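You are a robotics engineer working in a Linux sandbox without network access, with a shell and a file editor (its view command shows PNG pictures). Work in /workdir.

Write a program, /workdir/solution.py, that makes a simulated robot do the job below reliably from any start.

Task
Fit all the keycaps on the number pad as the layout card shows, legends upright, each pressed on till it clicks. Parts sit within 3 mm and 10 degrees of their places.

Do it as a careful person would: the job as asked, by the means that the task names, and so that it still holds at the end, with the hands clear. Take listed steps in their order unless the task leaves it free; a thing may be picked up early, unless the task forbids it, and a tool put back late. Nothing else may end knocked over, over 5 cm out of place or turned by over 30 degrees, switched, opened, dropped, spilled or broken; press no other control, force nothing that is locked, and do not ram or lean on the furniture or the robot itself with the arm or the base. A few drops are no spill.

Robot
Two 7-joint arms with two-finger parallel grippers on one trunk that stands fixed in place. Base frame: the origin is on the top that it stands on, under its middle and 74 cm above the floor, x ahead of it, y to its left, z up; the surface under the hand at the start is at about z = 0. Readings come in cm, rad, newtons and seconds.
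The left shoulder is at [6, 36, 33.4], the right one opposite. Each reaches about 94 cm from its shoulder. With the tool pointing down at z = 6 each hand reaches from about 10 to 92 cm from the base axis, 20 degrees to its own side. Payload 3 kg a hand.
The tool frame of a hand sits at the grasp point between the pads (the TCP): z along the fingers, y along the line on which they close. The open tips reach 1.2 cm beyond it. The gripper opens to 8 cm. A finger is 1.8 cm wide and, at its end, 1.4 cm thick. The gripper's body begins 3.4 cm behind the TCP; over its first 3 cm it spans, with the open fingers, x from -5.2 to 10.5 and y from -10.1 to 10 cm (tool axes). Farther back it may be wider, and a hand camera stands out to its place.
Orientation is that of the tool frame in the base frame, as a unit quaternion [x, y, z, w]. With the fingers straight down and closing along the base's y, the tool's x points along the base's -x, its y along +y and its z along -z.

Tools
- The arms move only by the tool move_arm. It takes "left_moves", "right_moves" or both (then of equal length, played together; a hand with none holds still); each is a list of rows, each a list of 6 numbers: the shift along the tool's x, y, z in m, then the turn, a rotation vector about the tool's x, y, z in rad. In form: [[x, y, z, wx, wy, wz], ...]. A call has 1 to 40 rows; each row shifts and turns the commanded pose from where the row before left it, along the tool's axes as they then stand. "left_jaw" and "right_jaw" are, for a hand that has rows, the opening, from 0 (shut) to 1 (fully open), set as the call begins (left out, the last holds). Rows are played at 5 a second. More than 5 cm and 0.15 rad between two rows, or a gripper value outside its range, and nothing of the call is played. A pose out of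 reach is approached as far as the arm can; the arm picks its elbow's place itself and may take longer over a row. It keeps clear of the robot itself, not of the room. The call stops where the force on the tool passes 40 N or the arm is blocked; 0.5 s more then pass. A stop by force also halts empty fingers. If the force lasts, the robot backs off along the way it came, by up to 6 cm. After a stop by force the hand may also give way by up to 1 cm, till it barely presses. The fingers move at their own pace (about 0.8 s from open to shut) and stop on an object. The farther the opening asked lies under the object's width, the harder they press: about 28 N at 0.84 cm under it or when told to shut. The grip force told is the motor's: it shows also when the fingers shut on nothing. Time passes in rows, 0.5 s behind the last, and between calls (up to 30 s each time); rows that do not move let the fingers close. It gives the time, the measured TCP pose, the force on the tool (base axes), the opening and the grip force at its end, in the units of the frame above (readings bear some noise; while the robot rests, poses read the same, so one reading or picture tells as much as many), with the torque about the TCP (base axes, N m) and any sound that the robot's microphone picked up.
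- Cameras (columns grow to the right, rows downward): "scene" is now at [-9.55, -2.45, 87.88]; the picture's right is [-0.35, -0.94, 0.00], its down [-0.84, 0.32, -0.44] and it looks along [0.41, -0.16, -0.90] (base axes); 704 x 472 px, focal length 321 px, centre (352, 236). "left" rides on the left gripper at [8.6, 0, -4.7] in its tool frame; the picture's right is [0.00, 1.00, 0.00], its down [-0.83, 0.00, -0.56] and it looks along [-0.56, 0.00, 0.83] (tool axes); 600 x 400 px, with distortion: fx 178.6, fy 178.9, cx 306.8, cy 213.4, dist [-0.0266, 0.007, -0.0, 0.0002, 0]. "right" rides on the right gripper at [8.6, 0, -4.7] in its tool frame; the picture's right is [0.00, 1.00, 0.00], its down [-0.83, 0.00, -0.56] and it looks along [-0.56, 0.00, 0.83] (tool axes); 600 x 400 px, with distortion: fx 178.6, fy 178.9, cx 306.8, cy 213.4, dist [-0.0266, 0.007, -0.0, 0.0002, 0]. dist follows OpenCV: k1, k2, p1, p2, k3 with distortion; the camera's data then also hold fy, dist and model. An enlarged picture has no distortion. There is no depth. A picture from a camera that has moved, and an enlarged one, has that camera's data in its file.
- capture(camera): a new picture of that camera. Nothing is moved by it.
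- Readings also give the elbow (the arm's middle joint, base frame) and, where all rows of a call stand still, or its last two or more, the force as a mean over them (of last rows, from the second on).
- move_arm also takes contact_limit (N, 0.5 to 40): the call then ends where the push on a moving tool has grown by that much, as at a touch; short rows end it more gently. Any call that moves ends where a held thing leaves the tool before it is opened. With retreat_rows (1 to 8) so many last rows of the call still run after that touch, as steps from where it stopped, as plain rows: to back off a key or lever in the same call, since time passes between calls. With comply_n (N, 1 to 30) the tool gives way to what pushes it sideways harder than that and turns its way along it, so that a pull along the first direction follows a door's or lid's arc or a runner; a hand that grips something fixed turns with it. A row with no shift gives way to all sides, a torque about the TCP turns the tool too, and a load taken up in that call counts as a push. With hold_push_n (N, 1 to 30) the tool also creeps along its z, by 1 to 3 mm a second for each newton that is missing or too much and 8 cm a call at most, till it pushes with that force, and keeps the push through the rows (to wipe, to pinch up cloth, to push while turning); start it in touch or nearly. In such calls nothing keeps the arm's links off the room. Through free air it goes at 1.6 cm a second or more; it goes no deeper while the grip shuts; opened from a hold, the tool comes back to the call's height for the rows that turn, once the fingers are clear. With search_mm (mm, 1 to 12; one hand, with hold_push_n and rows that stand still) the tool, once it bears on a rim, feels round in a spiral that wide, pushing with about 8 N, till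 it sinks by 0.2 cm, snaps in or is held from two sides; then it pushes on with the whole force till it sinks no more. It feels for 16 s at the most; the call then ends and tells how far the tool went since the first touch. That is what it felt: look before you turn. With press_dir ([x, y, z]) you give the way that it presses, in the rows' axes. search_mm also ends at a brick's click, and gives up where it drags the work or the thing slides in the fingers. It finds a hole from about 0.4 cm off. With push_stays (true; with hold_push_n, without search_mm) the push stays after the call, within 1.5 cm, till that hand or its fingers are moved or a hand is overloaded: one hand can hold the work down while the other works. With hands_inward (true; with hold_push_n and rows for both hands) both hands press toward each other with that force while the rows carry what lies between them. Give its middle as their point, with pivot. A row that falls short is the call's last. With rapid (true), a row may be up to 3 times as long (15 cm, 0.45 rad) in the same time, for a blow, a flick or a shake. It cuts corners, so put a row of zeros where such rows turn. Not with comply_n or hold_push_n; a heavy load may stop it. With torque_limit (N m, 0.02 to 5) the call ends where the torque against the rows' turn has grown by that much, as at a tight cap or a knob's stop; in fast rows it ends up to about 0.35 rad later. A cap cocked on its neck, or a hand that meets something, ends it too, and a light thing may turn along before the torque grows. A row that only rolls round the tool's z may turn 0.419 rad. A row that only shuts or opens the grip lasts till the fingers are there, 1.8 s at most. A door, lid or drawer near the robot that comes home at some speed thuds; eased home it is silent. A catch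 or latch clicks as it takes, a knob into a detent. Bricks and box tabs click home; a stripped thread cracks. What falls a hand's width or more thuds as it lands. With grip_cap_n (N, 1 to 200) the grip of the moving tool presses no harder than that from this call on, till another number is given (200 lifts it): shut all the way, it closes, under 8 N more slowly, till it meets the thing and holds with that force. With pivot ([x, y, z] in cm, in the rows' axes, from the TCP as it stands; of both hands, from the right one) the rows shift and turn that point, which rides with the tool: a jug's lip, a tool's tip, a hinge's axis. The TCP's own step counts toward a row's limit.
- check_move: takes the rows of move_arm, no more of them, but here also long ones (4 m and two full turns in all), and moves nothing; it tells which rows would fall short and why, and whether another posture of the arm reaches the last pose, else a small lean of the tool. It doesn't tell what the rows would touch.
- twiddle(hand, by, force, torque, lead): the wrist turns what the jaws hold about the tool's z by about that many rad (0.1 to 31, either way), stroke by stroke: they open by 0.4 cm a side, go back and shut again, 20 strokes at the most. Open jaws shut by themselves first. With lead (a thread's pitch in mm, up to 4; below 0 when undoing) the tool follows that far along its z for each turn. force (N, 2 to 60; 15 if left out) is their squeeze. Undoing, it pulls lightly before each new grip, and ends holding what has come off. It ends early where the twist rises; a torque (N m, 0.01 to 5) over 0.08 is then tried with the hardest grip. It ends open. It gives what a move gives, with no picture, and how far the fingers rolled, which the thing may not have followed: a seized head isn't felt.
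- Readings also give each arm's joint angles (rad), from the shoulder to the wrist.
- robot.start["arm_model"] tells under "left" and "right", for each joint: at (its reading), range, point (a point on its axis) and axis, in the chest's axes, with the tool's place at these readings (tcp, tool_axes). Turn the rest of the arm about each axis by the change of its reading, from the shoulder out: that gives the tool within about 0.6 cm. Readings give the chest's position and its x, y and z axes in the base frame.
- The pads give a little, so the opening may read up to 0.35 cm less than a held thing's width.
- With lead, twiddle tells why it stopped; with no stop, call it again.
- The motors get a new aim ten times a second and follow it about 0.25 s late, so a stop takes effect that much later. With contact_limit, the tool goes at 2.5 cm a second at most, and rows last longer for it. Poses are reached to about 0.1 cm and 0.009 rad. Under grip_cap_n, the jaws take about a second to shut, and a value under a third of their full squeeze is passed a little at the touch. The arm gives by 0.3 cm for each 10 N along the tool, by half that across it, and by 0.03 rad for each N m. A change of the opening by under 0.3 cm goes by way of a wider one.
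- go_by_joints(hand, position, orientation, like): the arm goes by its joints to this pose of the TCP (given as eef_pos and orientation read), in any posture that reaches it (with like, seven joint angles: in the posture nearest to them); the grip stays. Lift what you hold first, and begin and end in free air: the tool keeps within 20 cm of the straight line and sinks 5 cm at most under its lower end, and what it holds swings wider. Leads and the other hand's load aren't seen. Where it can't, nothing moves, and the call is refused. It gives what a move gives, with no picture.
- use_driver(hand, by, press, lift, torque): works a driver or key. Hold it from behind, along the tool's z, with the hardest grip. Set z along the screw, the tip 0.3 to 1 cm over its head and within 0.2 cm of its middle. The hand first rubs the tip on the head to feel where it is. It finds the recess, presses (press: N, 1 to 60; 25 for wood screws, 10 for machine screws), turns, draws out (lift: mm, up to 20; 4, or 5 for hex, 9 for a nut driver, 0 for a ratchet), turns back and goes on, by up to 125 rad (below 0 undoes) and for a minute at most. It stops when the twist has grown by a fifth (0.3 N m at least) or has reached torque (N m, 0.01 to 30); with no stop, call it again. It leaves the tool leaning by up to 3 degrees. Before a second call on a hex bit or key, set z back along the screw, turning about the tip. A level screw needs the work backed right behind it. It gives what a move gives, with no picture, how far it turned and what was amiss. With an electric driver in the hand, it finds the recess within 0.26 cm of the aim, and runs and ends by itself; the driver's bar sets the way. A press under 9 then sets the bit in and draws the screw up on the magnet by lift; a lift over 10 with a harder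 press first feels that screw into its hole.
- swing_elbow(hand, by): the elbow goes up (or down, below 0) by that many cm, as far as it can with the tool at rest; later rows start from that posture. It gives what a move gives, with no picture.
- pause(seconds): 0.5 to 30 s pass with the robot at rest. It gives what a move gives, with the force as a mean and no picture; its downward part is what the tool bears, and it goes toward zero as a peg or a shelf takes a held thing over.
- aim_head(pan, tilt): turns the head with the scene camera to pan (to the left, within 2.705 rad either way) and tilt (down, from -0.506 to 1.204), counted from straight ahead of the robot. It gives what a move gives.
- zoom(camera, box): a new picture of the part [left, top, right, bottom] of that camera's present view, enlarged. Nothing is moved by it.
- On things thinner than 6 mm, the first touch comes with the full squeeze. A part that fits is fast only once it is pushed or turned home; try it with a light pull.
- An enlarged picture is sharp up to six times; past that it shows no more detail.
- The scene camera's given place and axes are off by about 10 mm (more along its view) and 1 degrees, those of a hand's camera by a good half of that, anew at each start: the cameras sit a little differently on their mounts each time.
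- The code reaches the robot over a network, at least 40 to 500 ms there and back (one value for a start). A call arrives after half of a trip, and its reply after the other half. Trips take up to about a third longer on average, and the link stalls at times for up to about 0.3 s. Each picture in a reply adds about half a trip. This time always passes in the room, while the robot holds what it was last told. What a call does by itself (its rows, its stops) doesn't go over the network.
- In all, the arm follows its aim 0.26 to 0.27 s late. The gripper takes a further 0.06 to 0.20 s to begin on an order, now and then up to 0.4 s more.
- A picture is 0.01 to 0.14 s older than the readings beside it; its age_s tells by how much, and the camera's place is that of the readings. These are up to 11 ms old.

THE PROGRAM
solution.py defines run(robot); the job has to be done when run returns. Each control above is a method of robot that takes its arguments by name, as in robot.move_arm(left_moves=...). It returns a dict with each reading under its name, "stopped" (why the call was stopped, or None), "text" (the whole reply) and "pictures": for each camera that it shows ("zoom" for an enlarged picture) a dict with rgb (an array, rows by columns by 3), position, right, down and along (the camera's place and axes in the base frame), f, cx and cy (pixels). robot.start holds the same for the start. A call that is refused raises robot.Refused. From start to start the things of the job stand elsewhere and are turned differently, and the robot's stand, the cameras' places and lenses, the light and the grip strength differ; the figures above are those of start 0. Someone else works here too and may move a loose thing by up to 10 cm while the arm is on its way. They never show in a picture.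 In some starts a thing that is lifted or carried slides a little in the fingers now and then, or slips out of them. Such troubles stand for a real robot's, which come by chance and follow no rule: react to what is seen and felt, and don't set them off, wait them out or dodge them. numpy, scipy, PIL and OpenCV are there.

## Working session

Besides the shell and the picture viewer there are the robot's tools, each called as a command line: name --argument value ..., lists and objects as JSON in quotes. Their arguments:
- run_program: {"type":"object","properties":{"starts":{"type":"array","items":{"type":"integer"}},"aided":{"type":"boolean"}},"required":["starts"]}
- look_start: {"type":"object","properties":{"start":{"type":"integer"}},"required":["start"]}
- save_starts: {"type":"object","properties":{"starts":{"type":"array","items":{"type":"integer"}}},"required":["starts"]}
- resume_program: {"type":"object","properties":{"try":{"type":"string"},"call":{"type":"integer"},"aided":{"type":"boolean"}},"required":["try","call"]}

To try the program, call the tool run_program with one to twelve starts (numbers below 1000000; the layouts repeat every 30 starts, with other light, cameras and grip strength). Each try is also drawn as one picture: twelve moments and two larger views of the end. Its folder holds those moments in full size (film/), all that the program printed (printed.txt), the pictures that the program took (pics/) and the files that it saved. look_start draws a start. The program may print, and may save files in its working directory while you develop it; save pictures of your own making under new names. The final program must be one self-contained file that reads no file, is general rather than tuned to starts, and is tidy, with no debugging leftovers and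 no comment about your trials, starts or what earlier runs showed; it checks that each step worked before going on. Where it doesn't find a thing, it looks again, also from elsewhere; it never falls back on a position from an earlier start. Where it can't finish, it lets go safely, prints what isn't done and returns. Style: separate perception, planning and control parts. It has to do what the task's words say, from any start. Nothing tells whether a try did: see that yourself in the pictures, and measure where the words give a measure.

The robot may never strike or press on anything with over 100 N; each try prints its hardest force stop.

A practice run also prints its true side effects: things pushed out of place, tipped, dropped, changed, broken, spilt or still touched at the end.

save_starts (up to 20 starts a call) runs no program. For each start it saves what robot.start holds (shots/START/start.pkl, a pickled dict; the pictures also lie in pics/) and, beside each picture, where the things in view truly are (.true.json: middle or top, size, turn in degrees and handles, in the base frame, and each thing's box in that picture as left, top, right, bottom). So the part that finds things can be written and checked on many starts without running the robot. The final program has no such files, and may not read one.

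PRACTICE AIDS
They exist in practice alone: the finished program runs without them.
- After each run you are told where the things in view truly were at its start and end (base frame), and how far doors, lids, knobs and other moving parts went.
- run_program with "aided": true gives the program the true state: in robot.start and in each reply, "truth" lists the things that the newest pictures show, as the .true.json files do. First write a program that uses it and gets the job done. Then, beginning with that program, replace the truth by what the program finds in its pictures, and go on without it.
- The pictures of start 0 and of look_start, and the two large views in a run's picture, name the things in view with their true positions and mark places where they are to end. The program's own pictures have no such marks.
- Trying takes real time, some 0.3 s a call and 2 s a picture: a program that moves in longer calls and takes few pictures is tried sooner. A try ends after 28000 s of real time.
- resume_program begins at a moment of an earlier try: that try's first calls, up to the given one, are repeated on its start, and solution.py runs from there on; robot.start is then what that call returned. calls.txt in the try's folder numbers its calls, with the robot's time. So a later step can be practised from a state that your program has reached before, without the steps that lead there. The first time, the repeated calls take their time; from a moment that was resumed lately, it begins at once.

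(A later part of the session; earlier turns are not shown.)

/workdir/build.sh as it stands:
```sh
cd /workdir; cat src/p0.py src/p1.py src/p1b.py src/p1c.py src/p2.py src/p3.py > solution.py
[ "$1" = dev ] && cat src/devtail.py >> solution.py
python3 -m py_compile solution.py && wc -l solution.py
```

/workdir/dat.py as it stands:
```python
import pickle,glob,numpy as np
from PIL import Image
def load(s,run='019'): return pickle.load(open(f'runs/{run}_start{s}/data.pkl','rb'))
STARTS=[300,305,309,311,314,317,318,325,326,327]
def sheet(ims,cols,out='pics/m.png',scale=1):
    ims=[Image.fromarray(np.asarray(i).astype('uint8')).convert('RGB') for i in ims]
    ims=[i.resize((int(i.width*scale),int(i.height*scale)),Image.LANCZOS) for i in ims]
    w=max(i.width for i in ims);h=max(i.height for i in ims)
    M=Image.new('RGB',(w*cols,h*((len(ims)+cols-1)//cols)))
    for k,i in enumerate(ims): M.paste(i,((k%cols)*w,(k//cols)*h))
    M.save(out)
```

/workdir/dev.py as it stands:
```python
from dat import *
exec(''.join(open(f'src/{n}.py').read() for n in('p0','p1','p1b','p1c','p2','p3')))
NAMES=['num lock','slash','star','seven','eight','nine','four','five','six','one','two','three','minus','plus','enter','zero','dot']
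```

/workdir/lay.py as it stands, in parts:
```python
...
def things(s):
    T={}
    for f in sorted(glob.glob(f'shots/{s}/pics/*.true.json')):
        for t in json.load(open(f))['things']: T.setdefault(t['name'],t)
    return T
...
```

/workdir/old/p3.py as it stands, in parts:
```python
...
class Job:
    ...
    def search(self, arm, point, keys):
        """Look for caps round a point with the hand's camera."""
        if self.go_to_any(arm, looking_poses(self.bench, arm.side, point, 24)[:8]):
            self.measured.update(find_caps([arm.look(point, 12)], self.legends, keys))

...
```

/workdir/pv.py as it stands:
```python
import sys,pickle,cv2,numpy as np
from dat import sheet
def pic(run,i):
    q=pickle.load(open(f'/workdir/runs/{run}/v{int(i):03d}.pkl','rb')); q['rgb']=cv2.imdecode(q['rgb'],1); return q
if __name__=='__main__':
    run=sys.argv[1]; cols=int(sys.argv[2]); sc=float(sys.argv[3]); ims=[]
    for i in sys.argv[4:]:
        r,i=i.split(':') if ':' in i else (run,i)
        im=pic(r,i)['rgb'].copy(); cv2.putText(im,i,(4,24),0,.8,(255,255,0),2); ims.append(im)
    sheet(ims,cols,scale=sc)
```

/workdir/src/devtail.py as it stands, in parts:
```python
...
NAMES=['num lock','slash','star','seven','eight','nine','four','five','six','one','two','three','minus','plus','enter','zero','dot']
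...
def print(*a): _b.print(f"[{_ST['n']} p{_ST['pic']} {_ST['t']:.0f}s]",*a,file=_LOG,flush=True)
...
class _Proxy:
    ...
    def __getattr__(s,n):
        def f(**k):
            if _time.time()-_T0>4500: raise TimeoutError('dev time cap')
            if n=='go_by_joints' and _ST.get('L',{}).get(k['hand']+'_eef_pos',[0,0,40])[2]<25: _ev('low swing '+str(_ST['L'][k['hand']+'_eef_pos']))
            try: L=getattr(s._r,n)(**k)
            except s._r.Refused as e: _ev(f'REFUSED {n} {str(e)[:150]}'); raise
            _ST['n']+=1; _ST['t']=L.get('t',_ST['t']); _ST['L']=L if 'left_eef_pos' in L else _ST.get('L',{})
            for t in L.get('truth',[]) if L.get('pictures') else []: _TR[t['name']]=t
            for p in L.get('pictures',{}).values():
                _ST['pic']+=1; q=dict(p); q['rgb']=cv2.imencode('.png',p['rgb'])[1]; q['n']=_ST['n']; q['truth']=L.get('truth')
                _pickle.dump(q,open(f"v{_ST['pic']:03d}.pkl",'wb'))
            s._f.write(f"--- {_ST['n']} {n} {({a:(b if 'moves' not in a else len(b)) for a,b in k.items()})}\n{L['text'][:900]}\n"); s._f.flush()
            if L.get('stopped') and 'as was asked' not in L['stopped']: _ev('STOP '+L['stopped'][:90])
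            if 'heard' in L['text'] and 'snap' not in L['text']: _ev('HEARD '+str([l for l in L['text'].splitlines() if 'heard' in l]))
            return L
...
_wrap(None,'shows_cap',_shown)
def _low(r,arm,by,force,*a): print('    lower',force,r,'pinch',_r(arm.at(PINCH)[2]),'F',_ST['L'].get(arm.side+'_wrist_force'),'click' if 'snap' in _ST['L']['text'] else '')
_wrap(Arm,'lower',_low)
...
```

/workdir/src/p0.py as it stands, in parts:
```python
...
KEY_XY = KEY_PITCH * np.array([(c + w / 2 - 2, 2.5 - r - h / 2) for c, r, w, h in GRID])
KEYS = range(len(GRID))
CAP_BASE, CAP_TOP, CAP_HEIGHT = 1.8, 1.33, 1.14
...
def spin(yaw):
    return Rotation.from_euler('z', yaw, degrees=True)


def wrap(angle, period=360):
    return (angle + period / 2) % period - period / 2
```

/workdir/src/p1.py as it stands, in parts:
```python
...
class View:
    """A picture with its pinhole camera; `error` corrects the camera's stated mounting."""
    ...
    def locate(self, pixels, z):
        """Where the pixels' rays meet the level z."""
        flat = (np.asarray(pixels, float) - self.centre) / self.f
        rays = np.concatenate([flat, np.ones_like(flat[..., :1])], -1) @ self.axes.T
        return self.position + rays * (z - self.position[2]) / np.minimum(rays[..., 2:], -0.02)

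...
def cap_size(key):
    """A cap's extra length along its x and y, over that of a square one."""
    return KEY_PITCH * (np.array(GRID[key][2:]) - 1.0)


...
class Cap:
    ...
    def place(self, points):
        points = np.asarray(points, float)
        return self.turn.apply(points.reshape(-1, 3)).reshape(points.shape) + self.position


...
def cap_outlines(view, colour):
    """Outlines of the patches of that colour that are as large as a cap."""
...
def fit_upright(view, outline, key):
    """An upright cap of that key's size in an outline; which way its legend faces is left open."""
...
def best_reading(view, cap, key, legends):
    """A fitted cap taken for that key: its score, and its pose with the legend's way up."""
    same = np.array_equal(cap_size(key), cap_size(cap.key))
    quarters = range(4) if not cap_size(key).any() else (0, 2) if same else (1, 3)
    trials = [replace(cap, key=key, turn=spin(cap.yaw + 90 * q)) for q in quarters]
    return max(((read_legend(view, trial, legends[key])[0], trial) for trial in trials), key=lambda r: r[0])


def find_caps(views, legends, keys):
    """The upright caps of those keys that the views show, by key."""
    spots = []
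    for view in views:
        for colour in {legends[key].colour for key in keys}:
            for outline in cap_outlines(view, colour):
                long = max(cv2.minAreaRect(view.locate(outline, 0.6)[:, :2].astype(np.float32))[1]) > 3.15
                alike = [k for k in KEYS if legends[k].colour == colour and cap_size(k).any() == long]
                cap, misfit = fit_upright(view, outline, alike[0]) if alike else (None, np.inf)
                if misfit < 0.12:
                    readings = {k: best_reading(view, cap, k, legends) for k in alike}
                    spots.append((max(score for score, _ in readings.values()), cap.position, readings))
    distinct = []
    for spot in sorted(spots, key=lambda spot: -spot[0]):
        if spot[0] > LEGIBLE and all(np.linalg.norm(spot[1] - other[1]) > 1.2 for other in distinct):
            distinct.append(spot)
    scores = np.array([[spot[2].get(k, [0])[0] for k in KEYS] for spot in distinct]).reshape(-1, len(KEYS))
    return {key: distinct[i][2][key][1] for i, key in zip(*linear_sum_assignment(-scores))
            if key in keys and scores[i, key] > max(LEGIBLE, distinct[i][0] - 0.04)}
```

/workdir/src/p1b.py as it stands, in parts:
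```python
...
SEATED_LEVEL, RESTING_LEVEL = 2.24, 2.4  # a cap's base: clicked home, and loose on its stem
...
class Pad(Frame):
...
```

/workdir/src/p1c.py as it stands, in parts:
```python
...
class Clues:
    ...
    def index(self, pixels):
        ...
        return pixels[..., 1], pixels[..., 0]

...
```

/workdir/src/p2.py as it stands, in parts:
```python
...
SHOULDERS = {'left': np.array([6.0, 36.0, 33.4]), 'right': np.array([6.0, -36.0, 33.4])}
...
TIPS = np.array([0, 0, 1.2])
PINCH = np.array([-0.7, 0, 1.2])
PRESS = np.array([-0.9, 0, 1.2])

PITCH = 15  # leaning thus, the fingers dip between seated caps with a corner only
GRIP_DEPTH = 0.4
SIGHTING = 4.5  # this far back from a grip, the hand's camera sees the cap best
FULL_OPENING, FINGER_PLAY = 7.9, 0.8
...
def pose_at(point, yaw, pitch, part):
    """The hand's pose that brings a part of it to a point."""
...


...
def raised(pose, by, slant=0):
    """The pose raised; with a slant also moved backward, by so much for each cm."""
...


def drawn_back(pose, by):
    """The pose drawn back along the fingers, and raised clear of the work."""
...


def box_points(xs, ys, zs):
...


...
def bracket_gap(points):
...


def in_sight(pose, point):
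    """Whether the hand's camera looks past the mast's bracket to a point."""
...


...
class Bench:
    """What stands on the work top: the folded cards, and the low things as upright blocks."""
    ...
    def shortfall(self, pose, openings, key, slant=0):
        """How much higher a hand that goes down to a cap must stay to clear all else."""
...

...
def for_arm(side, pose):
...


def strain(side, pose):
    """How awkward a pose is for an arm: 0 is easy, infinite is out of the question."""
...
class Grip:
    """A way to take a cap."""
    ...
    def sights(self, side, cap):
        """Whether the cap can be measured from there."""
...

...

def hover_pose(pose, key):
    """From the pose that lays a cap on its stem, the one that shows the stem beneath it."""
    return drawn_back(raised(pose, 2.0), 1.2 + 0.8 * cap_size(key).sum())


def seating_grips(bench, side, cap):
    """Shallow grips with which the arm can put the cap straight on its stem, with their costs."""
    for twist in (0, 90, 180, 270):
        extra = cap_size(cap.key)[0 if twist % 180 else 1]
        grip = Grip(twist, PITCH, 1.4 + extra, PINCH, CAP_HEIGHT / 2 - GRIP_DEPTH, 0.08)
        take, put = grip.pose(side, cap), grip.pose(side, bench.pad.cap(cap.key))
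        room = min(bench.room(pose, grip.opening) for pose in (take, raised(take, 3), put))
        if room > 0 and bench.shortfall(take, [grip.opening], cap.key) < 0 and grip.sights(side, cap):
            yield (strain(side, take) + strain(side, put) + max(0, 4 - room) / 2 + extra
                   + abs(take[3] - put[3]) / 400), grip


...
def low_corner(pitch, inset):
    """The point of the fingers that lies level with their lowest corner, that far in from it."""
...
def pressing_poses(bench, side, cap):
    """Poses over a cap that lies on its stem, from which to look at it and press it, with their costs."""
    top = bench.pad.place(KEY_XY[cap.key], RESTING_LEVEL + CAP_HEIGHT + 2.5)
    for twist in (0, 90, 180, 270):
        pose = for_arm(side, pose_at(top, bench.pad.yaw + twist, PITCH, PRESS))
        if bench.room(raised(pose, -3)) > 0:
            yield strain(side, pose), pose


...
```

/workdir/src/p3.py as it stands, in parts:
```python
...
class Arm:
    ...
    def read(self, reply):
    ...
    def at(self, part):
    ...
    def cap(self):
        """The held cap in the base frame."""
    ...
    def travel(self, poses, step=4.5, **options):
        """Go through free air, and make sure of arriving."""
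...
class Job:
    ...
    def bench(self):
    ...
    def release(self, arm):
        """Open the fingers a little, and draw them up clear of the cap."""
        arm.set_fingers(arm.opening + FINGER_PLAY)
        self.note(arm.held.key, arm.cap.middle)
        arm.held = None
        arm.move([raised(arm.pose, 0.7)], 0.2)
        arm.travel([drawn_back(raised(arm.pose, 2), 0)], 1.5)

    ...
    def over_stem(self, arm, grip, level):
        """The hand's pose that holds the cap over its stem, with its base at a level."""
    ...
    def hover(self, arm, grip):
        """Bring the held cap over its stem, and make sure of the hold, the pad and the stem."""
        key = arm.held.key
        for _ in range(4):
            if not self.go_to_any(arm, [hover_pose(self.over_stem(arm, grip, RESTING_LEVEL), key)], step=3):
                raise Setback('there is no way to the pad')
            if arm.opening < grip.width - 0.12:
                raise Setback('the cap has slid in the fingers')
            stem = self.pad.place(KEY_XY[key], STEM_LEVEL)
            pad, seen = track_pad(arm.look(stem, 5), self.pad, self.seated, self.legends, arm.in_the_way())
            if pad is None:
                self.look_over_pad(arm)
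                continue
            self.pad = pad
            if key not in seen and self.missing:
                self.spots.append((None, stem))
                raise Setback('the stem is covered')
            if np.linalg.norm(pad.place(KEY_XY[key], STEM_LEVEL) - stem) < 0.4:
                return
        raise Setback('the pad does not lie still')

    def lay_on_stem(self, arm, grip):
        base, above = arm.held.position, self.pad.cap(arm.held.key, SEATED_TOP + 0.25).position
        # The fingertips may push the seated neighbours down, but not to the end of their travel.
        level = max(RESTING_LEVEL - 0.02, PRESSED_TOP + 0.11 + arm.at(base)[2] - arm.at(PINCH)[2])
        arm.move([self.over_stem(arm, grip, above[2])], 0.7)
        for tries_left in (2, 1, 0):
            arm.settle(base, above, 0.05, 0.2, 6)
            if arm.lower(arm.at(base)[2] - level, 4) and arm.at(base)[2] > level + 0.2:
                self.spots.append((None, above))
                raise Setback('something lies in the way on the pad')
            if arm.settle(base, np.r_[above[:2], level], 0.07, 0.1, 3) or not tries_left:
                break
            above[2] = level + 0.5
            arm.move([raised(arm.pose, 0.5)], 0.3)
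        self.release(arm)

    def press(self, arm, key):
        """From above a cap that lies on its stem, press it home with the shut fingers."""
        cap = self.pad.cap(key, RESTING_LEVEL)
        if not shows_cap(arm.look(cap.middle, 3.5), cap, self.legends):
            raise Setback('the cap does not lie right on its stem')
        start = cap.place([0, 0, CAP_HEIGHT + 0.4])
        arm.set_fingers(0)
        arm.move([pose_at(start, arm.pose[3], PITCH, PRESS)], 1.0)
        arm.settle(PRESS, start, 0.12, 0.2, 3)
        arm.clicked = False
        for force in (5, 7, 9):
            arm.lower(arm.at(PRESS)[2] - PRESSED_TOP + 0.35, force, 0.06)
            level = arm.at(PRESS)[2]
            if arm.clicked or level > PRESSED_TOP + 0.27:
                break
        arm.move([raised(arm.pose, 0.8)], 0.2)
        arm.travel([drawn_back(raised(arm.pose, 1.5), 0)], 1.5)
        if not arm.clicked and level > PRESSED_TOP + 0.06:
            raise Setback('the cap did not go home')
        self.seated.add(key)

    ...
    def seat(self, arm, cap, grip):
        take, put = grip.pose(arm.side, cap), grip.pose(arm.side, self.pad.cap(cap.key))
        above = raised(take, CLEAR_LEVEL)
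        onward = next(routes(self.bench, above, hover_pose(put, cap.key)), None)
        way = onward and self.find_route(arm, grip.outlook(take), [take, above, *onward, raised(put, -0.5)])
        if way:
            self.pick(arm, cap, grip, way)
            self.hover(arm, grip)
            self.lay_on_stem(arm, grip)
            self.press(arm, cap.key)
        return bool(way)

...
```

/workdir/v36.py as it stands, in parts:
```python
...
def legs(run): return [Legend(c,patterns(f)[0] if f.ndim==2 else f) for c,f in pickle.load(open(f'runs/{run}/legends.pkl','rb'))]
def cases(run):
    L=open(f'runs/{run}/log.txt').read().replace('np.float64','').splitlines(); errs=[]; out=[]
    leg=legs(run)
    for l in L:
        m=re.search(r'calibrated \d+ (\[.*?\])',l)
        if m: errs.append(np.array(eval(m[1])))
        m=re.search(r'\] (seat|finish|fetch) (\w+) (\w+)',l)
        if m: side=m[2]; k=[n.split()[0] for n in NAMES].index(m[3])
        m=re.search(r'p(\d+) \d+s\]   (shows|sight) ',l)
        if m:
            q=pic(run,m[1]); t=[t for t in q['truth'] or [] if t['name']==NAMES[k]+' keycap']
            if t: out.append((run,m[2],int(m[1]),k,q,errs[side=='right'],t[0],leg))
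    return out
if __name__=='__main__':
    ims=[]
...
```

View /workdir/pics/m.png

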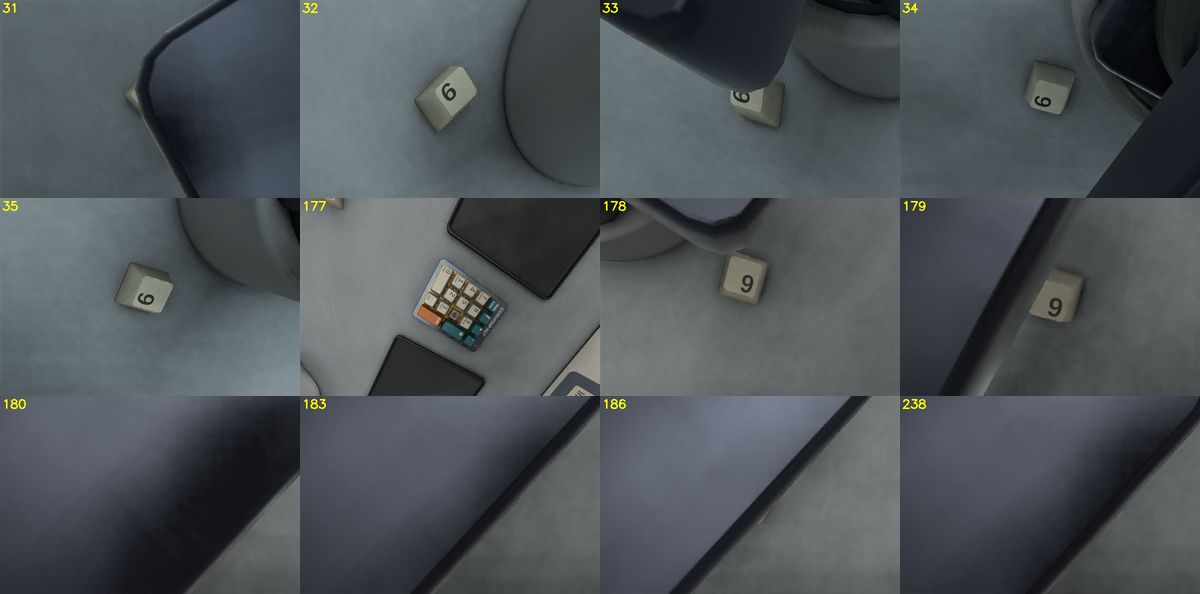

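```bash
cd /workdir; cat > v42.py <<'EOF'
from dev import *
import glob,re
body=np.vstack([box_points([-1.5,0,1.5],np.linspace(-9,9,19),[-4.5,-6,-8]),box_points([8.6],[0],[-5.5,-6.5]),[(3*np.cos(a),3*np.sin(a),z) for a in np.radians(range(0,360,30)) for z in (-12,-15,-18)]])
for f in sorted(glob.glob('runs/*/replies.txt')):
    txt=open(f).read(); hits=[]
    for blk in txt.split('--- ')[1:]:
        for side in('left','right'):
            p=re.search(side+r'_eef_pos: (\[.*?\])',blk); q=re.search(side+r'_orientation: (\[.*?\])',blk); F=re.search(side+r'_wrist_force: (\[.*?\])',blk)
            if p and q and F:
                p=np.array(eval(p[1]))
                if p[0]>20 or abs(p[1])>16: continue
                pts=Rotation.from_quat(eval(q[1])).apply(body)+p; g=bracket_gap(pts)
                if g.min()<-0.3: hits.append((round(g.min(),1),blk.split()[0],np.round(pts[g.argmin()],1).tolist(),F[1]))
    if hits: print(f,len(hits),sorted(hits)[:2])
EOF
python3 v42.py
```

```text
runs/021_start1/replies.txt 9 [(np.float64(-1.5), '237', [5.4, 0.7, 11.1], '[0.2, 0.1, -0.5]'), (np.float64(-1.2), '230', [6.3, 0.2, 10.8], '[0.4, 0.2, -0.2]')]
runs/026_start14/replies.txt 4 [(np.float64(-1.3), '555', [6.1, -1.0, 10.9], '[0.3, -0.5, -0.3]'), (np.float64(-1.1), '554', [6.4, -1.1, 10.7], '[0.7, -0.8, 0.2]')]
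runs/026_start17/replies.txt 20 [(np.float64(-0.9), '333', [5.8, -1.7, 10.5], '[0.6, 0.6, 0.3]'), (np.float64(-0.7), '2083', [6.9, 1.8, 11.5], '[0.4, 0.2, 0.6]')]
runs/026_start9/replies.txt 5 [(np.float64(-0.9), '556', [6.4, -1.8, 10.6], '[-0.2, 0.8, 0.6]'), (np.float64(-0.9), '559', [6.6, -1.8, 10.6], '[-0.1, 0.4, 0.4]')]
runs/028_start5/replies.txt 1 [(np.float64(-0.5), '246', [7.1, -1.4, 10.4], '[0.4, -0.4, -0.5]')]
runs/028_start9/replies.txt 10 [(np.float64(-1.2), '244', [5.3, -1.0, 11.4], '[-0.8, 0.3, 1.2]'), (np.float64(-1.0), '246', [6.3, -1.7, 11.0], '[0.1, 0.2, 0.0]')]
runs/030_start0/replies.txt 1 [(np.float64(-1.1), '919', [6.3, 0.1, 11.5], '[0.1, 0.5, -0.3]')]
runs/030_start14/replies.txt 9 [(np.float64(-1.2), '490', [6.3, -1.0, 11.4], '[0.5, 0.0, -0.8]'), (np.float64(-1.1), '492', [6.3, -0.9, 10.7], '[0.2, 0.3, 0.0]')]
runs/030_start17/replies.txt 6 [(np.float64(-1.0), '146', [5.6, -1.5, 10.6], '[0.4, -0.8, 0.6]'), (np.float64(-1.0), '173', [5.6, 1.6, 10.6], '[-0.1, 0.3, -0.2]')]
runs/039_start3001/replies.txt 5 [(np.float64(-1.4), '464', [5.9, -0.7, 11.2], '[0.1, -1.2, -0.7]'), (np.float64(-0.8), '459', [6.8, -1.3, 10.4], '[0.1, -0.4, 0.7]')]
runs/039_start3003/replies.txt 4 [(np.float64(-0.5), '509', [7.1, 0.7, 10.9], '[0.5, 0.6, -0.7]'), (np.float64(-0.5), '514', [7.1, 0.7, 10.2], '[0.5, -0.8, -0.6]')]
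runs/039_start3004/replies.txt 14 [(np.float64(-1.4), '792', [6.0, -0.5, 11.2], '[0.5, -0.4, 0.0]'), (np.float64(-1.3), '555', [6.3, 1.3, 11.0], '[0.4, 0.2, 0.1]')]
runs/039_start3006/replies.txt 7 [(np.float64(-0.8), '345', [6.8, 1.1, 11.8], '[-0.5, 0.2, 0.8]'), (np.float64(-0.8), '400', [6.3, -1.9, 11.3], '[0.1, 0.5, 0.7]')]
runs/039_start3007/replies.txt 8 [(np.float64(-1.0), '362', [5.9, -1.7, 10.7], '[0.0, -0.2, 0.7]'), (np.float64(-0.8), '361', [5.9, -1.9, 10.7], '[-0.1, 0.5, -0.3]')]
runs/039_start3009/replies.txt 3 [(np.float64(-0.6), '485', [7.0, -2.0, 11.4], '[-0.5, -0.7, -0.4]'), (np.float64(-0.5), '490', [7.1, -2.0, 10.5], '[-0.9, 0.0, -0.6]')]
runs/039_start3010/replies.txt 16 [(np.float64(-1.4), '421', [6.2, -0.6, 11.0], '[0.8, 0.1, 0.2]'), (np.float64(-1.4), '423', [5.6, 1.3, 11.2], '[0.3, -0.4, -0.8]')]
runs/039_start3011/replies.txt 10 [(np.float64(-1.5), '102', [5.0, 0.8, 11.1], '[-0.1, 0.1, -0.2]'), (np.float64(-1.4), '104', [5.3, 1.1, 11.0], '[0.1, -0.4, 0.3]')]
runs/039_start3012/replies.txt 6 [(np.float64(-1.4), '546', [5.9, 0.4, 11.2], '[0.6, 0.2, 0.1]'), (np.float64(-0.8), '604', [6.4, 1.1, 11.8], '[0.1, 0.0, -0.2]')]
```

```bash
cd /workdir; python3 - <<'EOF'
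import re
def sub(f,a,b,n=1):
    s=open(f).read(); assert s.count(a)>=1,(f,a); assert n==0 or s.count(a)==n,(a,s.count(a)); open(f,'w').write(s.replace(a,b))
p2,p3='src/p2.py','src/p3.py'
sub(p2,"PINCH = np.array([-0.7, 0, 1.2])\n","")
sub(p2,"GRIP_DEPTH = 0.4\n","PAD_PITCHES = PITCH, 28, 40, 46  # the steeper ones are for keys near the robot's mast\nGRIP_DEPTH = 0.45\n")
sub(p2,'''def hover_pose(pose, key):
    """From the pose that lays a cap on its stem, the one that shows the stem beneath it."""
    return drawn_back(raised(pose, 2.0), 1.2 + 0.8 * cap_size(key).sum())


def seating_grips(bench, side, cap):
    """Shallow grips with which the arm can put the cap straight on its stem, with their costs."""
    for twist in (0, 90, 180, 270):
        extra = cap_size(cap.key)[0 if twist % 180 else 1]
        grip = Grip(twist, PITCH, 1.4 + extra, PINCH, CAP_HEIGHT / 2 - GRIP_DEPTH, 0.08)
        take, put = grip.pose(side, cap), grip.pose(side, bench.pad.cap(cap.key))
        room = min(bench.room(pose, grip.opening) for pose in (take, raised(take, 3), put))
        if room > 0 and bench.shortfall(take, [grip.opening], cap.key) < 0 and grip.sights(side, cap):
            yield (strain(side, take) + strain(side, put) + max(0, 4 - room) / 2 + extra
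                   + abs(take[3] - put[3]) / 400), grip
''','''def hover_pose(pose, back=0):
    """From a pose at a cap or a stem, the one that shows what lies beneath the fingers."""
    return drawn_back(raised(pose, 2.0), back + max(0, pose[4] - PITCH) / 10)


def stem_outlook(pose, key):
    return hover_pose(pose, 1.2 + 0.8 * cap_size(key).sum())


def shallow_grips(bench, side, key):
    """The least leaning grips with which the arm gets over a key's stem."""
    home = bench.pad.cap(key)
    for pitch in PAD_PITCHES:
        grips = []
        for twist in (0, 90, 180, 270):
            grip = Grip(twist, pitch, 1.4 + cap_size(key)[0 if twist % 180 else 1],
                        low_corner(pitch, 0.2 * PITCH / pitch), CAP_HEIGHT / 2 - GRIP_DEPTH, 0.08)
            put = grip.pose(side, home)
            outlooks = stem_outlook(put, key), hover_pose(raised(put, 0.8))
            if (all(bench.room(pose, grip.opening) > 0 for pose in (put, raised(put, 1.5), *outlooks))
                    and all(in_sight(pose, home.middle) for pose in outlooks) and strain(side, put) < np.inf):
                grips.append(grip)
        if grips:
            return grips
    return []


def seating_grips(bench, side, cap):
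    """Grips with which the arm can put the cap straight on its stem, with their costs."""
    for grip in shallow_grips(bench, side, cap.key):
        take, put = grip.pose(side, cap), grip.pose(side, bench.pad.cap(cap.key))
        room = min(bench.room(pose, grip.opening) for pose in (take, raised(take, 3), put))
        if room > 0 and bench.shortfall(take, [grip.opening], cap.key) < 0 and grip.sights(side, cap):
            yield (strain(side, take) + strain(side, put) + max(0, 4 - room) / 2 + grip.width - 1.4
                   + (grip.pitch - PITCH) / 10 + abs(take[3] - put[3]) / 400), grip
''')
sub(p2,'''    top = bench.pad.place(KEY_XY[cap.key], RESTING_LEVEL + CAP_HEIGHT + 2.5)
    for twist in (0, 90, 180, 270):
        pose = for_arm(side, pose_at(top, bench.pad.yaw + twist, PITCH, PRESS))
        if bench.room(raised(pose, -3)) > 0:
            yield strain(side, pose), pose
''','''    for grip in shallow_grips(bench, side, cap.key):
        pose = hover_pose(raised(grip.pose(side, bench.pad.cap(cap.key)), 1.1))
        yield strain(side, pose), pose
''')
sub(p3,"arm.travel([drawn_back(raised(arm.pose, 2), 0)], 1.5)","arm.travel([hover_pose(arm.pose)], 1.5)")
sub(p3,"[hover_pose(self.over_stem(arm, grip, RESTING_LEVEL), key)]","[stem_outlook(self.over_stem(arm, grip, RESTING_LEVEL), key)]")
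sub(p3,"hover_pose(put, cap.key)","stem_outlook(put, cap.key)")
sub(p3,"PRESSED_TOP + 0.11 + arm.at(base)[2] - arm.at(PINCH)[2]","PRESSED_TOP + 0.06 + arm.at(base)[2] - arm.at(grip.part)[2]")
sub(p3,"pose_at(start, arm.pose[3], PITCH, PRESS)","pose_at(start, *arm.pose[3:], PRESS)")
sub('src/devtail.py',"arm.at(PINCH)","arm.at(PRESS)")
EOF
grep -n PINCH src/p*.py
cat > v40.py <<'EOF'
from dev import *
import lay,time
for s in (25,26,28,0,19):
    T=lay.things(s); pad=T['number pad']; tp=np.array(pad['centre'])+spin(pad['yaw']).apply([0,-.4,0]); P=Pad(tp[0],tp[1],pad['yaw'])
    b=Bench([],[],[],P,set(),{})
    print('layout',s,P); t=time.time()
    for k in KEYS:
        row=[' '.join(f"{wrap(P.yaw+g.twist):.0f}/{g.pitch}" for g in shallow_grips(b,side,k)) for side in SHOULDERS]
        if '/15' not in row[0] or '/15' not in row[1]: print(f'{NAMES[k]:8}',np.round(P.cap(k).position[:2],1),' | '.join(row))
    print(time.time()-t)
print('general')
for x in (15,14):
  bad=0;n=0
  for y in (-6,-3,0,2,5):
    for yaw in range(0,180,15):
        P=Pad(x,y,yaw); b=Bench([],[],[],P,set(),{}); n+=1
        ks=[k for k in KEYS if P.cap(k).position[0]<14 and not shallow_grips(b,'left',k) and not shallow_grips(b,'right',k)]
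        if ks: bad+=1; print(x,y,yaw,[np.round(P.cap(k).position[:2],1).tolist() for k in ks])
  print(x,bad,n)
EOF
python3 v40.py
```

```text
layout 25 Pad(x=np.float64(15.1), y=np.float64(-1.9), yaw=-90.0)
four     [15.1  1. ] 0/28 | 0/28
five     [15.1 -0.9] 0/28 | 0/28
six      [15.1 -2.9] 0/28 | 0/28
one      [13.2  1. ] 0/40 | 0/40
two      [13.2 -0.9] 0/40 | 0/40
three    [13.2 -2.9] -90/40 0/40 | 0/40
zero     [11.3  0. ] 0/40 | 0/40
dot      [11.3 -2.9] -90/40 0/40 | 0/40
0.6812901496887207
layout 26 Pad(x=np.float64(17.489748025914096), y=np.float64(4.410019578262454), yaw=77.0)
num lock [13.1  2.5] -13/40 | 77/40 -13/40
seven    [15.   2.1] -13/40 | 77/28
0.5873847007751465
layout 28 Pad(x=np.float64(15.210251974085905), y=np.float64(3.010019578262454), yaw=-77.0)
four     [14.6  5.8] 13/28 | 13/28
five     [15.   3.9] 13/28 | 13/28
six      [15.4  2.1] 13/28 | 13/28
one      [12.7  5.4] 13/40 | 13/40 103/40
two      [13.1  3.5] 13/40 | 13/40
three    [13.6  1.7] 13/40 | 13/40
enter    [13.1 -0.4] 13/40 | 13/40
zero     [11.1  4. ] 13/40 | 13/40
dot      [11.7  1.2] 13/40 | 13/40
0.6992101669311523
layout 0 Pad(x=np.float64(18.59701846065653), y=np.float64(-5.351252262637941), yaw=97.0)
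minus    [14.5 -3. ] -83/40 7/40 | -83/40 7/40
0.5981566905975342
layout 19 Pad(x=np.float64(19.715495321624672), y=np.float64(-7.1897450576732), yaw=-106.0)
0.5814526081085205
general
15 -3 45 [[10.3, -2.3]]
15 -3 120 [[10.3, -2.4]]
15 0 45 [[10.3, 0.7]]
15 0 60 [[10.3, -0.6]]
15 0 120 [[10.3, 0.6]]
15 0 135 [[10.3, -0.7]]
15 2 45 [[10.3, 2.7]]
15 2 60 [[10.3, 1.4]]
15 2 120 [[10.3, 2.6]]
15 2 135 [[10.3, 1.3]]
15 10 60
14 -6 30 [[9.6, -4.1]]
14 -3 15 [[10.3, -0.1]]
14 -3 30 [[9.6, -1.1]]
14 -3 45 [[9.3, -2.3]]
14 -3 60 [[9.3, -3.6], [10.2, -1.9]]
14 -3 75 [[9.6, -4.8], [10.1, -2.9]]
14 -3 105 [[9.6, -1.2]]
14 -3 120 [[10.2, -4.1], [9.3, -2.4]]
14 -3 135 [[9.3, -3.7]]
14 0 30 [[9.6, 1.9], [10.6, 0.2]]
14 0 45 [[9.3, 0.7]]
14 0 60 [[9.3, -0.6], [10.2, 1.1]]
14 0 75 [[9.6, -1.8], [10.1, 0.1]]
14 0 105 [[10.1, -0.1], [9.6, 1.8]]
14 0 120 [[10.2, -1.1], [9.3, 0.6]]
14 0 135 [[9.3, -0.7]]
14 0 150 [[9.6, -1.9]]
14 2 30 [[9.6, 3.9], [10.6, 2.2]]
14 2 45 [[9.3, 2.7]]
14 2 60 [[9.3, 1.4], [10.2, 3.1]]
14 2 75 [[9.6, 0.2]]
14 2 105 [[10.1, 1.9], [9.6, 3.8]]
14 2 120 [[10.2, 0.9], [9.3, 2.6]]
14 2 135 [[9.3, 1.3]]
14 2 150 [[9.6, 0.1]]
14 2 165 [[10.3, -0.9]]
14 5 75 [[9.6, 3.2]]
14 5 135 [[9.3, 4.3]]
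14 5 150 [[9.6, 3.1]]
14 29 60
```

```bash
cd /workdir; for r in 3016 3018 3023 3028 3041; do echo == $r; grep -B3 "not where" runs/041_start$r/log.txt | grep "seat\|fetch\|not where" | cut -c1-150 | head -12; done; python3 pv.py 041_start3026 4 0.5 131 132 135 138 041_start3028:119 
```

```text
== 3016
[172 p38 240s] seat right three [24.1, 19.1, 0.8] 63 tilt 0 (90, 15, 1.4, 0.17, [-0.7, 0.0], 0, '')
[175 p39 246s] !! setback: the cap is not where it was seen
== 3018
[597 p89 902s] seat left slash [34.9, 0.9, 0.6] 90 tilt 0 (270, 15, 1.4, 0.17, [-0.7, 0.0], 0, '')
[600 p90 905s] !! setback: the cap is not where it was seen
== 3023
[318 p53 601s] seat left minus [15.8, -15.5, 0.8] -16 tilt 0 (0, 15, 1.4, 0.17, [-0.7, 0.0], 0, '')
[321 p54 605s] !! setback: the cap is not where it was seen
== 3028
[139 p35 213s] seat right num lock [37.1, 23.5, 0.8] -3 tilt 0 (180, 15, 1.4, 0.17, [-0.7, 0.0], 0, '')
[142 p36 216s] !! setback: the cap is not where it was seen
[309 p55 506s] fetch right five [28.0, 1.2, 0.6] 151 tilt 0 (270, -14, 1.8, -0.1, [0.71, 0.0], 0, '')
[312 p56 512s] !! setback: the cap is not where it was seen
[759 p102 1282s] fetch right three [36.6, 6.0, 0.6] 114 tilt 0 (270, -14, 1.8, -0.1, [0.71, 0.0], 0, '')
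[762 p103 1288s] !! setback: the cap is not where it was seen
[834 p111 1409s] fetch right three [35.0, 1.2, 0.6] 30 tilt 0 (90, -14, 1.8, -0.1, [0.71, 0.0], 0, '')
[837 p112 1415s] !! setback: the cap is not where it was seen
[865 p116 1460s] fetch right three [34.9, 1.0, 0.6] -1 tilt 0 (0, -14, 1.8, -0.1, [0.71, 0.0], 0, '')
[868 p117 1466s] !! setback: the cap is not where it was seen
[1028 p134 1739s] fetch right four [25.4, 7.0, 0.6] 31 tilt 0 (0, -14, 1.8, -0.1, [0.71, 0.0], 0, '')
[1031 p135 1743s] !! setback: the cap is not where it was seen
== 3041
[104 p32 159s] seat right enter [26.8, 31.8, 0.8] -47 tilt 0 (270, 15, 1.4, 0.17, [-0.7, 0.0], 0, '')
[107 p33 166s] !! setback: the cap is not where it was seen
```

View /workdir/pics/m.png

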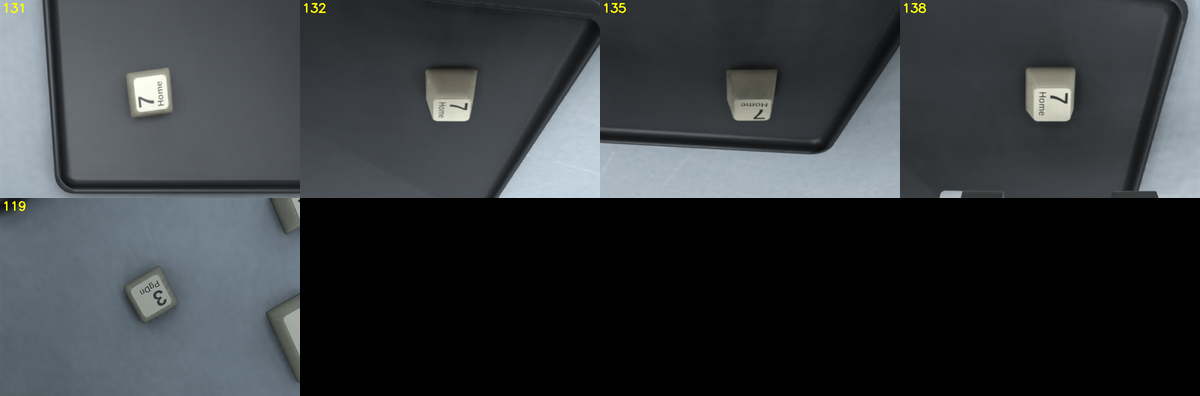

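```bash
cd /workdir; cat > v43.py <<'EOF'
from v36 import *
def sights(run):
    L=open(f'runs/{run}/log.txt').read().replace('np.float64','').splitlines(); errs=[]
    for l in L:
        m=re.search(r'calibrated \d+ (\[.*?\])',l)
        if m: errs.append(np.array(eval(m[1])))
        m=re.search(r'\] (seat|finish|fetch) (\w+) (\w+)',l)
        if m: side=m[2]; k=[n.split()[0] for n in NAMES].index(m[3]); last=l
        m=re.search(r'p(\d+) \d+s\] (  sight |!! setback: the cap is not where)',l)
        if m: yield int(m[1]),k,errs[side=='right'],'sight' in m[2],last
if __name__=='__main__':
  ims=[]
  for run in ('041_start3016','041_start3018','041_start3023','041_start3026','041_start3028','041_start3041'):
    leg=legs(run)
    for p,k,e,ok,last in sights(run):
        if ok: continue
        q=pic(run,p); v=View(q,e); t=[t for t in q['truth'] or [] if t['name']==NAMES[k]+' keycap']
        out=[]; im=q['rgb'].copy()
        for o in cap_outlines(v,leg[k].colour):
            cap,mis=fit_upright(v,o,k); r=best_reading(v,cap,k,leg); cv2.polylines(im,[o],True,(255,0,0))
            long = max(cv2.minAreaRect(v.locate(o, 0.6)[:, :2].astype(np.float32))[1])
            out.append((np.round(cap.position,1).tolist(),round(mis,3),round(float(r[0]),2),round(long,2)))
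        print(run,p,NAMES[k],t and t[0]['centre'],out); cv2.putText(im,run[-4:]+f' {p}',(4,24),0,.8,(255,255,0),2); ims.append(im)
  sheet(ims,5,scale=.45)
EOF
python3 v43.py
```

```text
041_start3016 39 three [32.4, 17.9, 1.0] []
041_start3018 90 slash [44.4, 1.1, 0.6] []
041_start3023 54 minus [] []
041_start3026 132 seven [34.1, -19.0, 1.0] [([33.7, -19.0, 0.2], np.float64(0.02), 0.94, 3.2)]
041_start3026 135 seven [34.1, -19.0, 1.0] [([34.1, -19.3, 0.2], np.float64(0.019), 0.95, 3.27)]
041_start3028 36 num lock [30.4, 25.7, 1.0] []
041_start3028 56 five [27.9, 1.2, 0.6] [([27.8, 1.0, 0.2], np.float64(0.014), 0.96, 3.19)]
041_start3028 103 three [36.5, 6.1, 0.6] [([36.4, 6.0, 0.2], np.float64(0.01), 0.95, 3.19)]
041_start3028 112 three [34.9, 1.2, 0.6] [([35.1, 1.1, 0.2], np.float64(0.018), 0.93, 3.18)]
041_start3028 117 three [34.8, 1.1, 0.6] [([34.6, 1.1, 0.2], np.float64(0.013), 0.95, 3.16)]
041_start3028 135 four [25.3, 7.1, 0.6] [([29.7, 6.1, 0.2], np.float64(0.758), 0.17, 4.07), ([25.1, 7.0, 0.2], np.float64(0.01), 0.97, 3.19)]
041_start3028 228 two [29.4, -13.1, 1.0] [([29.2, -13.4, 0.2], np.float64(0.017), 0.97, 3.2)]
041_start3028 231 two [29.4, -13.1, 1.0] [([29.8, -13.4, 0.2], np.float64(0.02), 0.95, 3.29)]
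041_start3028 234 two [29.4, -13.1, 1.0] [([29.2, -12.9, 0.2], np.float64(0.015), 0.97, 3.19)]
041_start3028 294 dot [] [([33.1, -15.5, 0.2], np.float64(0.017), 0.95, 3.21)]
041_start3028 297 dot [] [([33.5, -15.5, 0.2], np.float64(0.016), 0.95, 3.22)]
041_start3041 33 enter [29.5, 24.7, 1.0] []
```

View /workdir/pics/m.png

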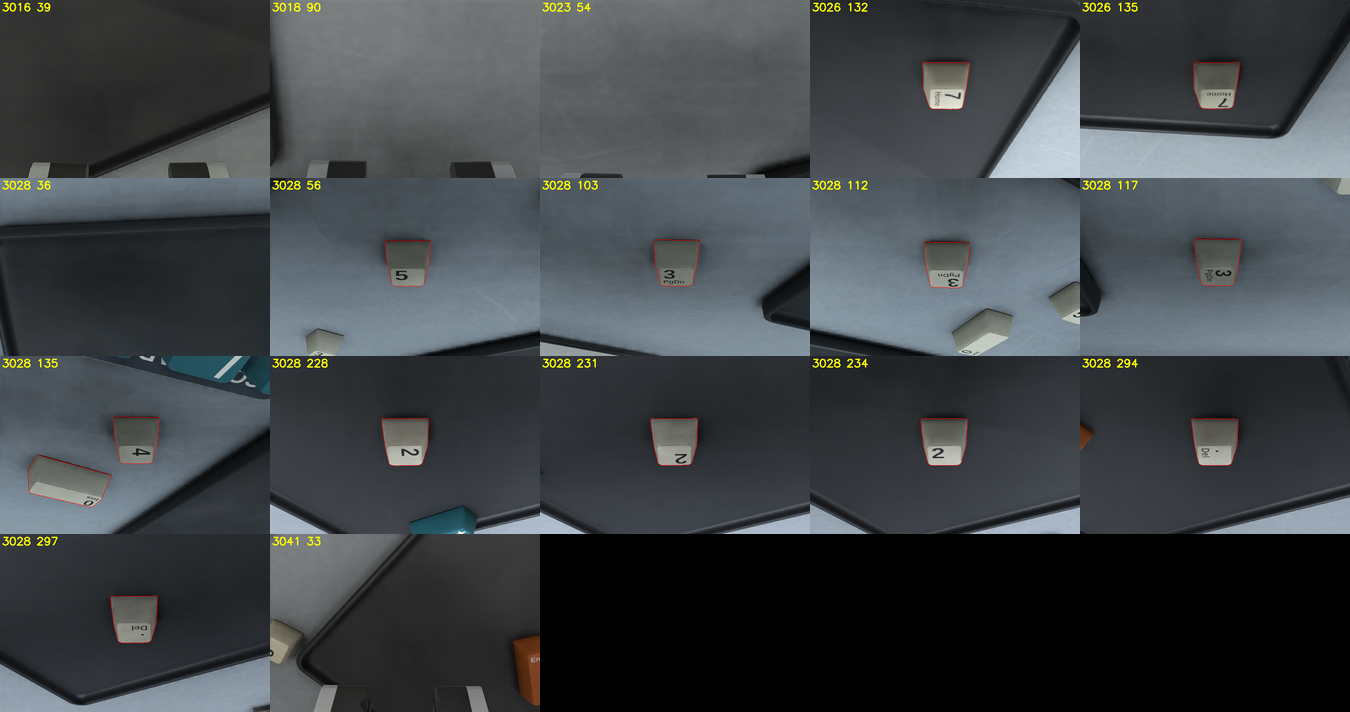

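```bash
cd /workdir; python3 - <<'EOF'
def sub(f,a,b,n=1):
    s=open(f).read(); assert s.count(a)==n,(a,s.count(a)); open(f,'w').write(s.replace(a,b))
sub('src/p1.py','''def find_caps(views, legends, keys):
    """The upright caps of those keys that the views show, by key."""
    spots = []
    for view in views:
        for colour in {legends[key].colour for key in keys}:
            for outline in cap_outlines(view, colour):
                long = max(cv2.minAreaRect(view.locate(outline, 0.6)[:, :2].astype(np.float32))[1]) > 3.15
                alike = [k for k in KEYS if legends[k].colour == colour and cap_size(k).any() == long]
                cap, misfit = fit_upright(view, outline, alike[0]) if alike else (None, np.inf)
                if misfit < 0.12:
                    readings = {k: best_reading(view, cap, k, legends) for k in alike}
                    spots.append((max(score for score, _ in readings.values()), cap.position, readings))
''','''def read_outline(view, outline, colour, legends):
    """For an outline that an upright cap fills, a square one if possible: its readings as each such key."""
    for long in (False, True):
        alike = [key for key in KEYS if legends[key].colour == colour and cap_size(key).any() == long]
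        cap, misfit = fit_upright(view, outline, alike[0]) if alike else (None, np.inf)
        if misfit < 0.12:
            return {key: best_reading(view, cap, key, legends) for key in alike}
    return {}


def find_caps(views, legends, keys):
    """The upright caps of those keys that the views show, by key."""
    spots = []
    for view, colour in product(views, {legends[key].colour for key in keys}):
        for outline in cap_outlines(view, colour):
            readings = read_outline(view, outline, colour, legends)
            if readings:
                score, cap = max(readings.values(), key=lambda reading: reading[0])
                spots.append((score, cap.position, readings))
''')
EOF
cat > v44.py <<'EOF'
from v43 import *
import glob,time
n=bad=0
for run in sorted(glob.glob('runs/041_*')):
    run=run[5:]; leg=legs(run); t0=time.time()
    tiles=[View(pic(run,i)) for i in range(4,16)]
    c=find_caps(tiles,leg,set(KEYS)); print(run,'scene',len(c),re.search(r'survey .*?\) (\d+)',open(f'runs/{run}/log.txt').read())[1],round(time.time()-t0,1))
    for p,k,e,ok,last in list(sights(run))[:40]:
        q=pic(run,p); f=find_caps([View(q,e)],leg,[k]); n+=1
        if k not in f: bad+=1; print('  miss',p,NAMES[k],ok)
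print(n,bad)
EOF
python3 v44.py; sed -i 's/_T0>4500/_T0>2400/' src/devtail.py; sh build.sh dev
```

```text
041_start3015 scene 17 17 5.1
041_start3016 scene 17 17 5.4
  miss 39 three False
041_start3018 scene 16 16 3.9
  miss 90 slash False
041_start3019 scene 15 15 4.9
041_start3022 scene 17 17 5.4
041_start3023 scene 17 17 4.4
  miss 54 minus False
041_start3025 scene 17 17 5.0
041_start3026 scene 17 17 4.9
041_start3028 scene 17 17 5.9
  miss 36 num lock False
041_start3029 scene 17 17 5.6
041_start3041 scene 17 17 4.8
  miss 33 enter False
041_start3042 scene 16 16 4.7
333 5
2015 solution.py
```

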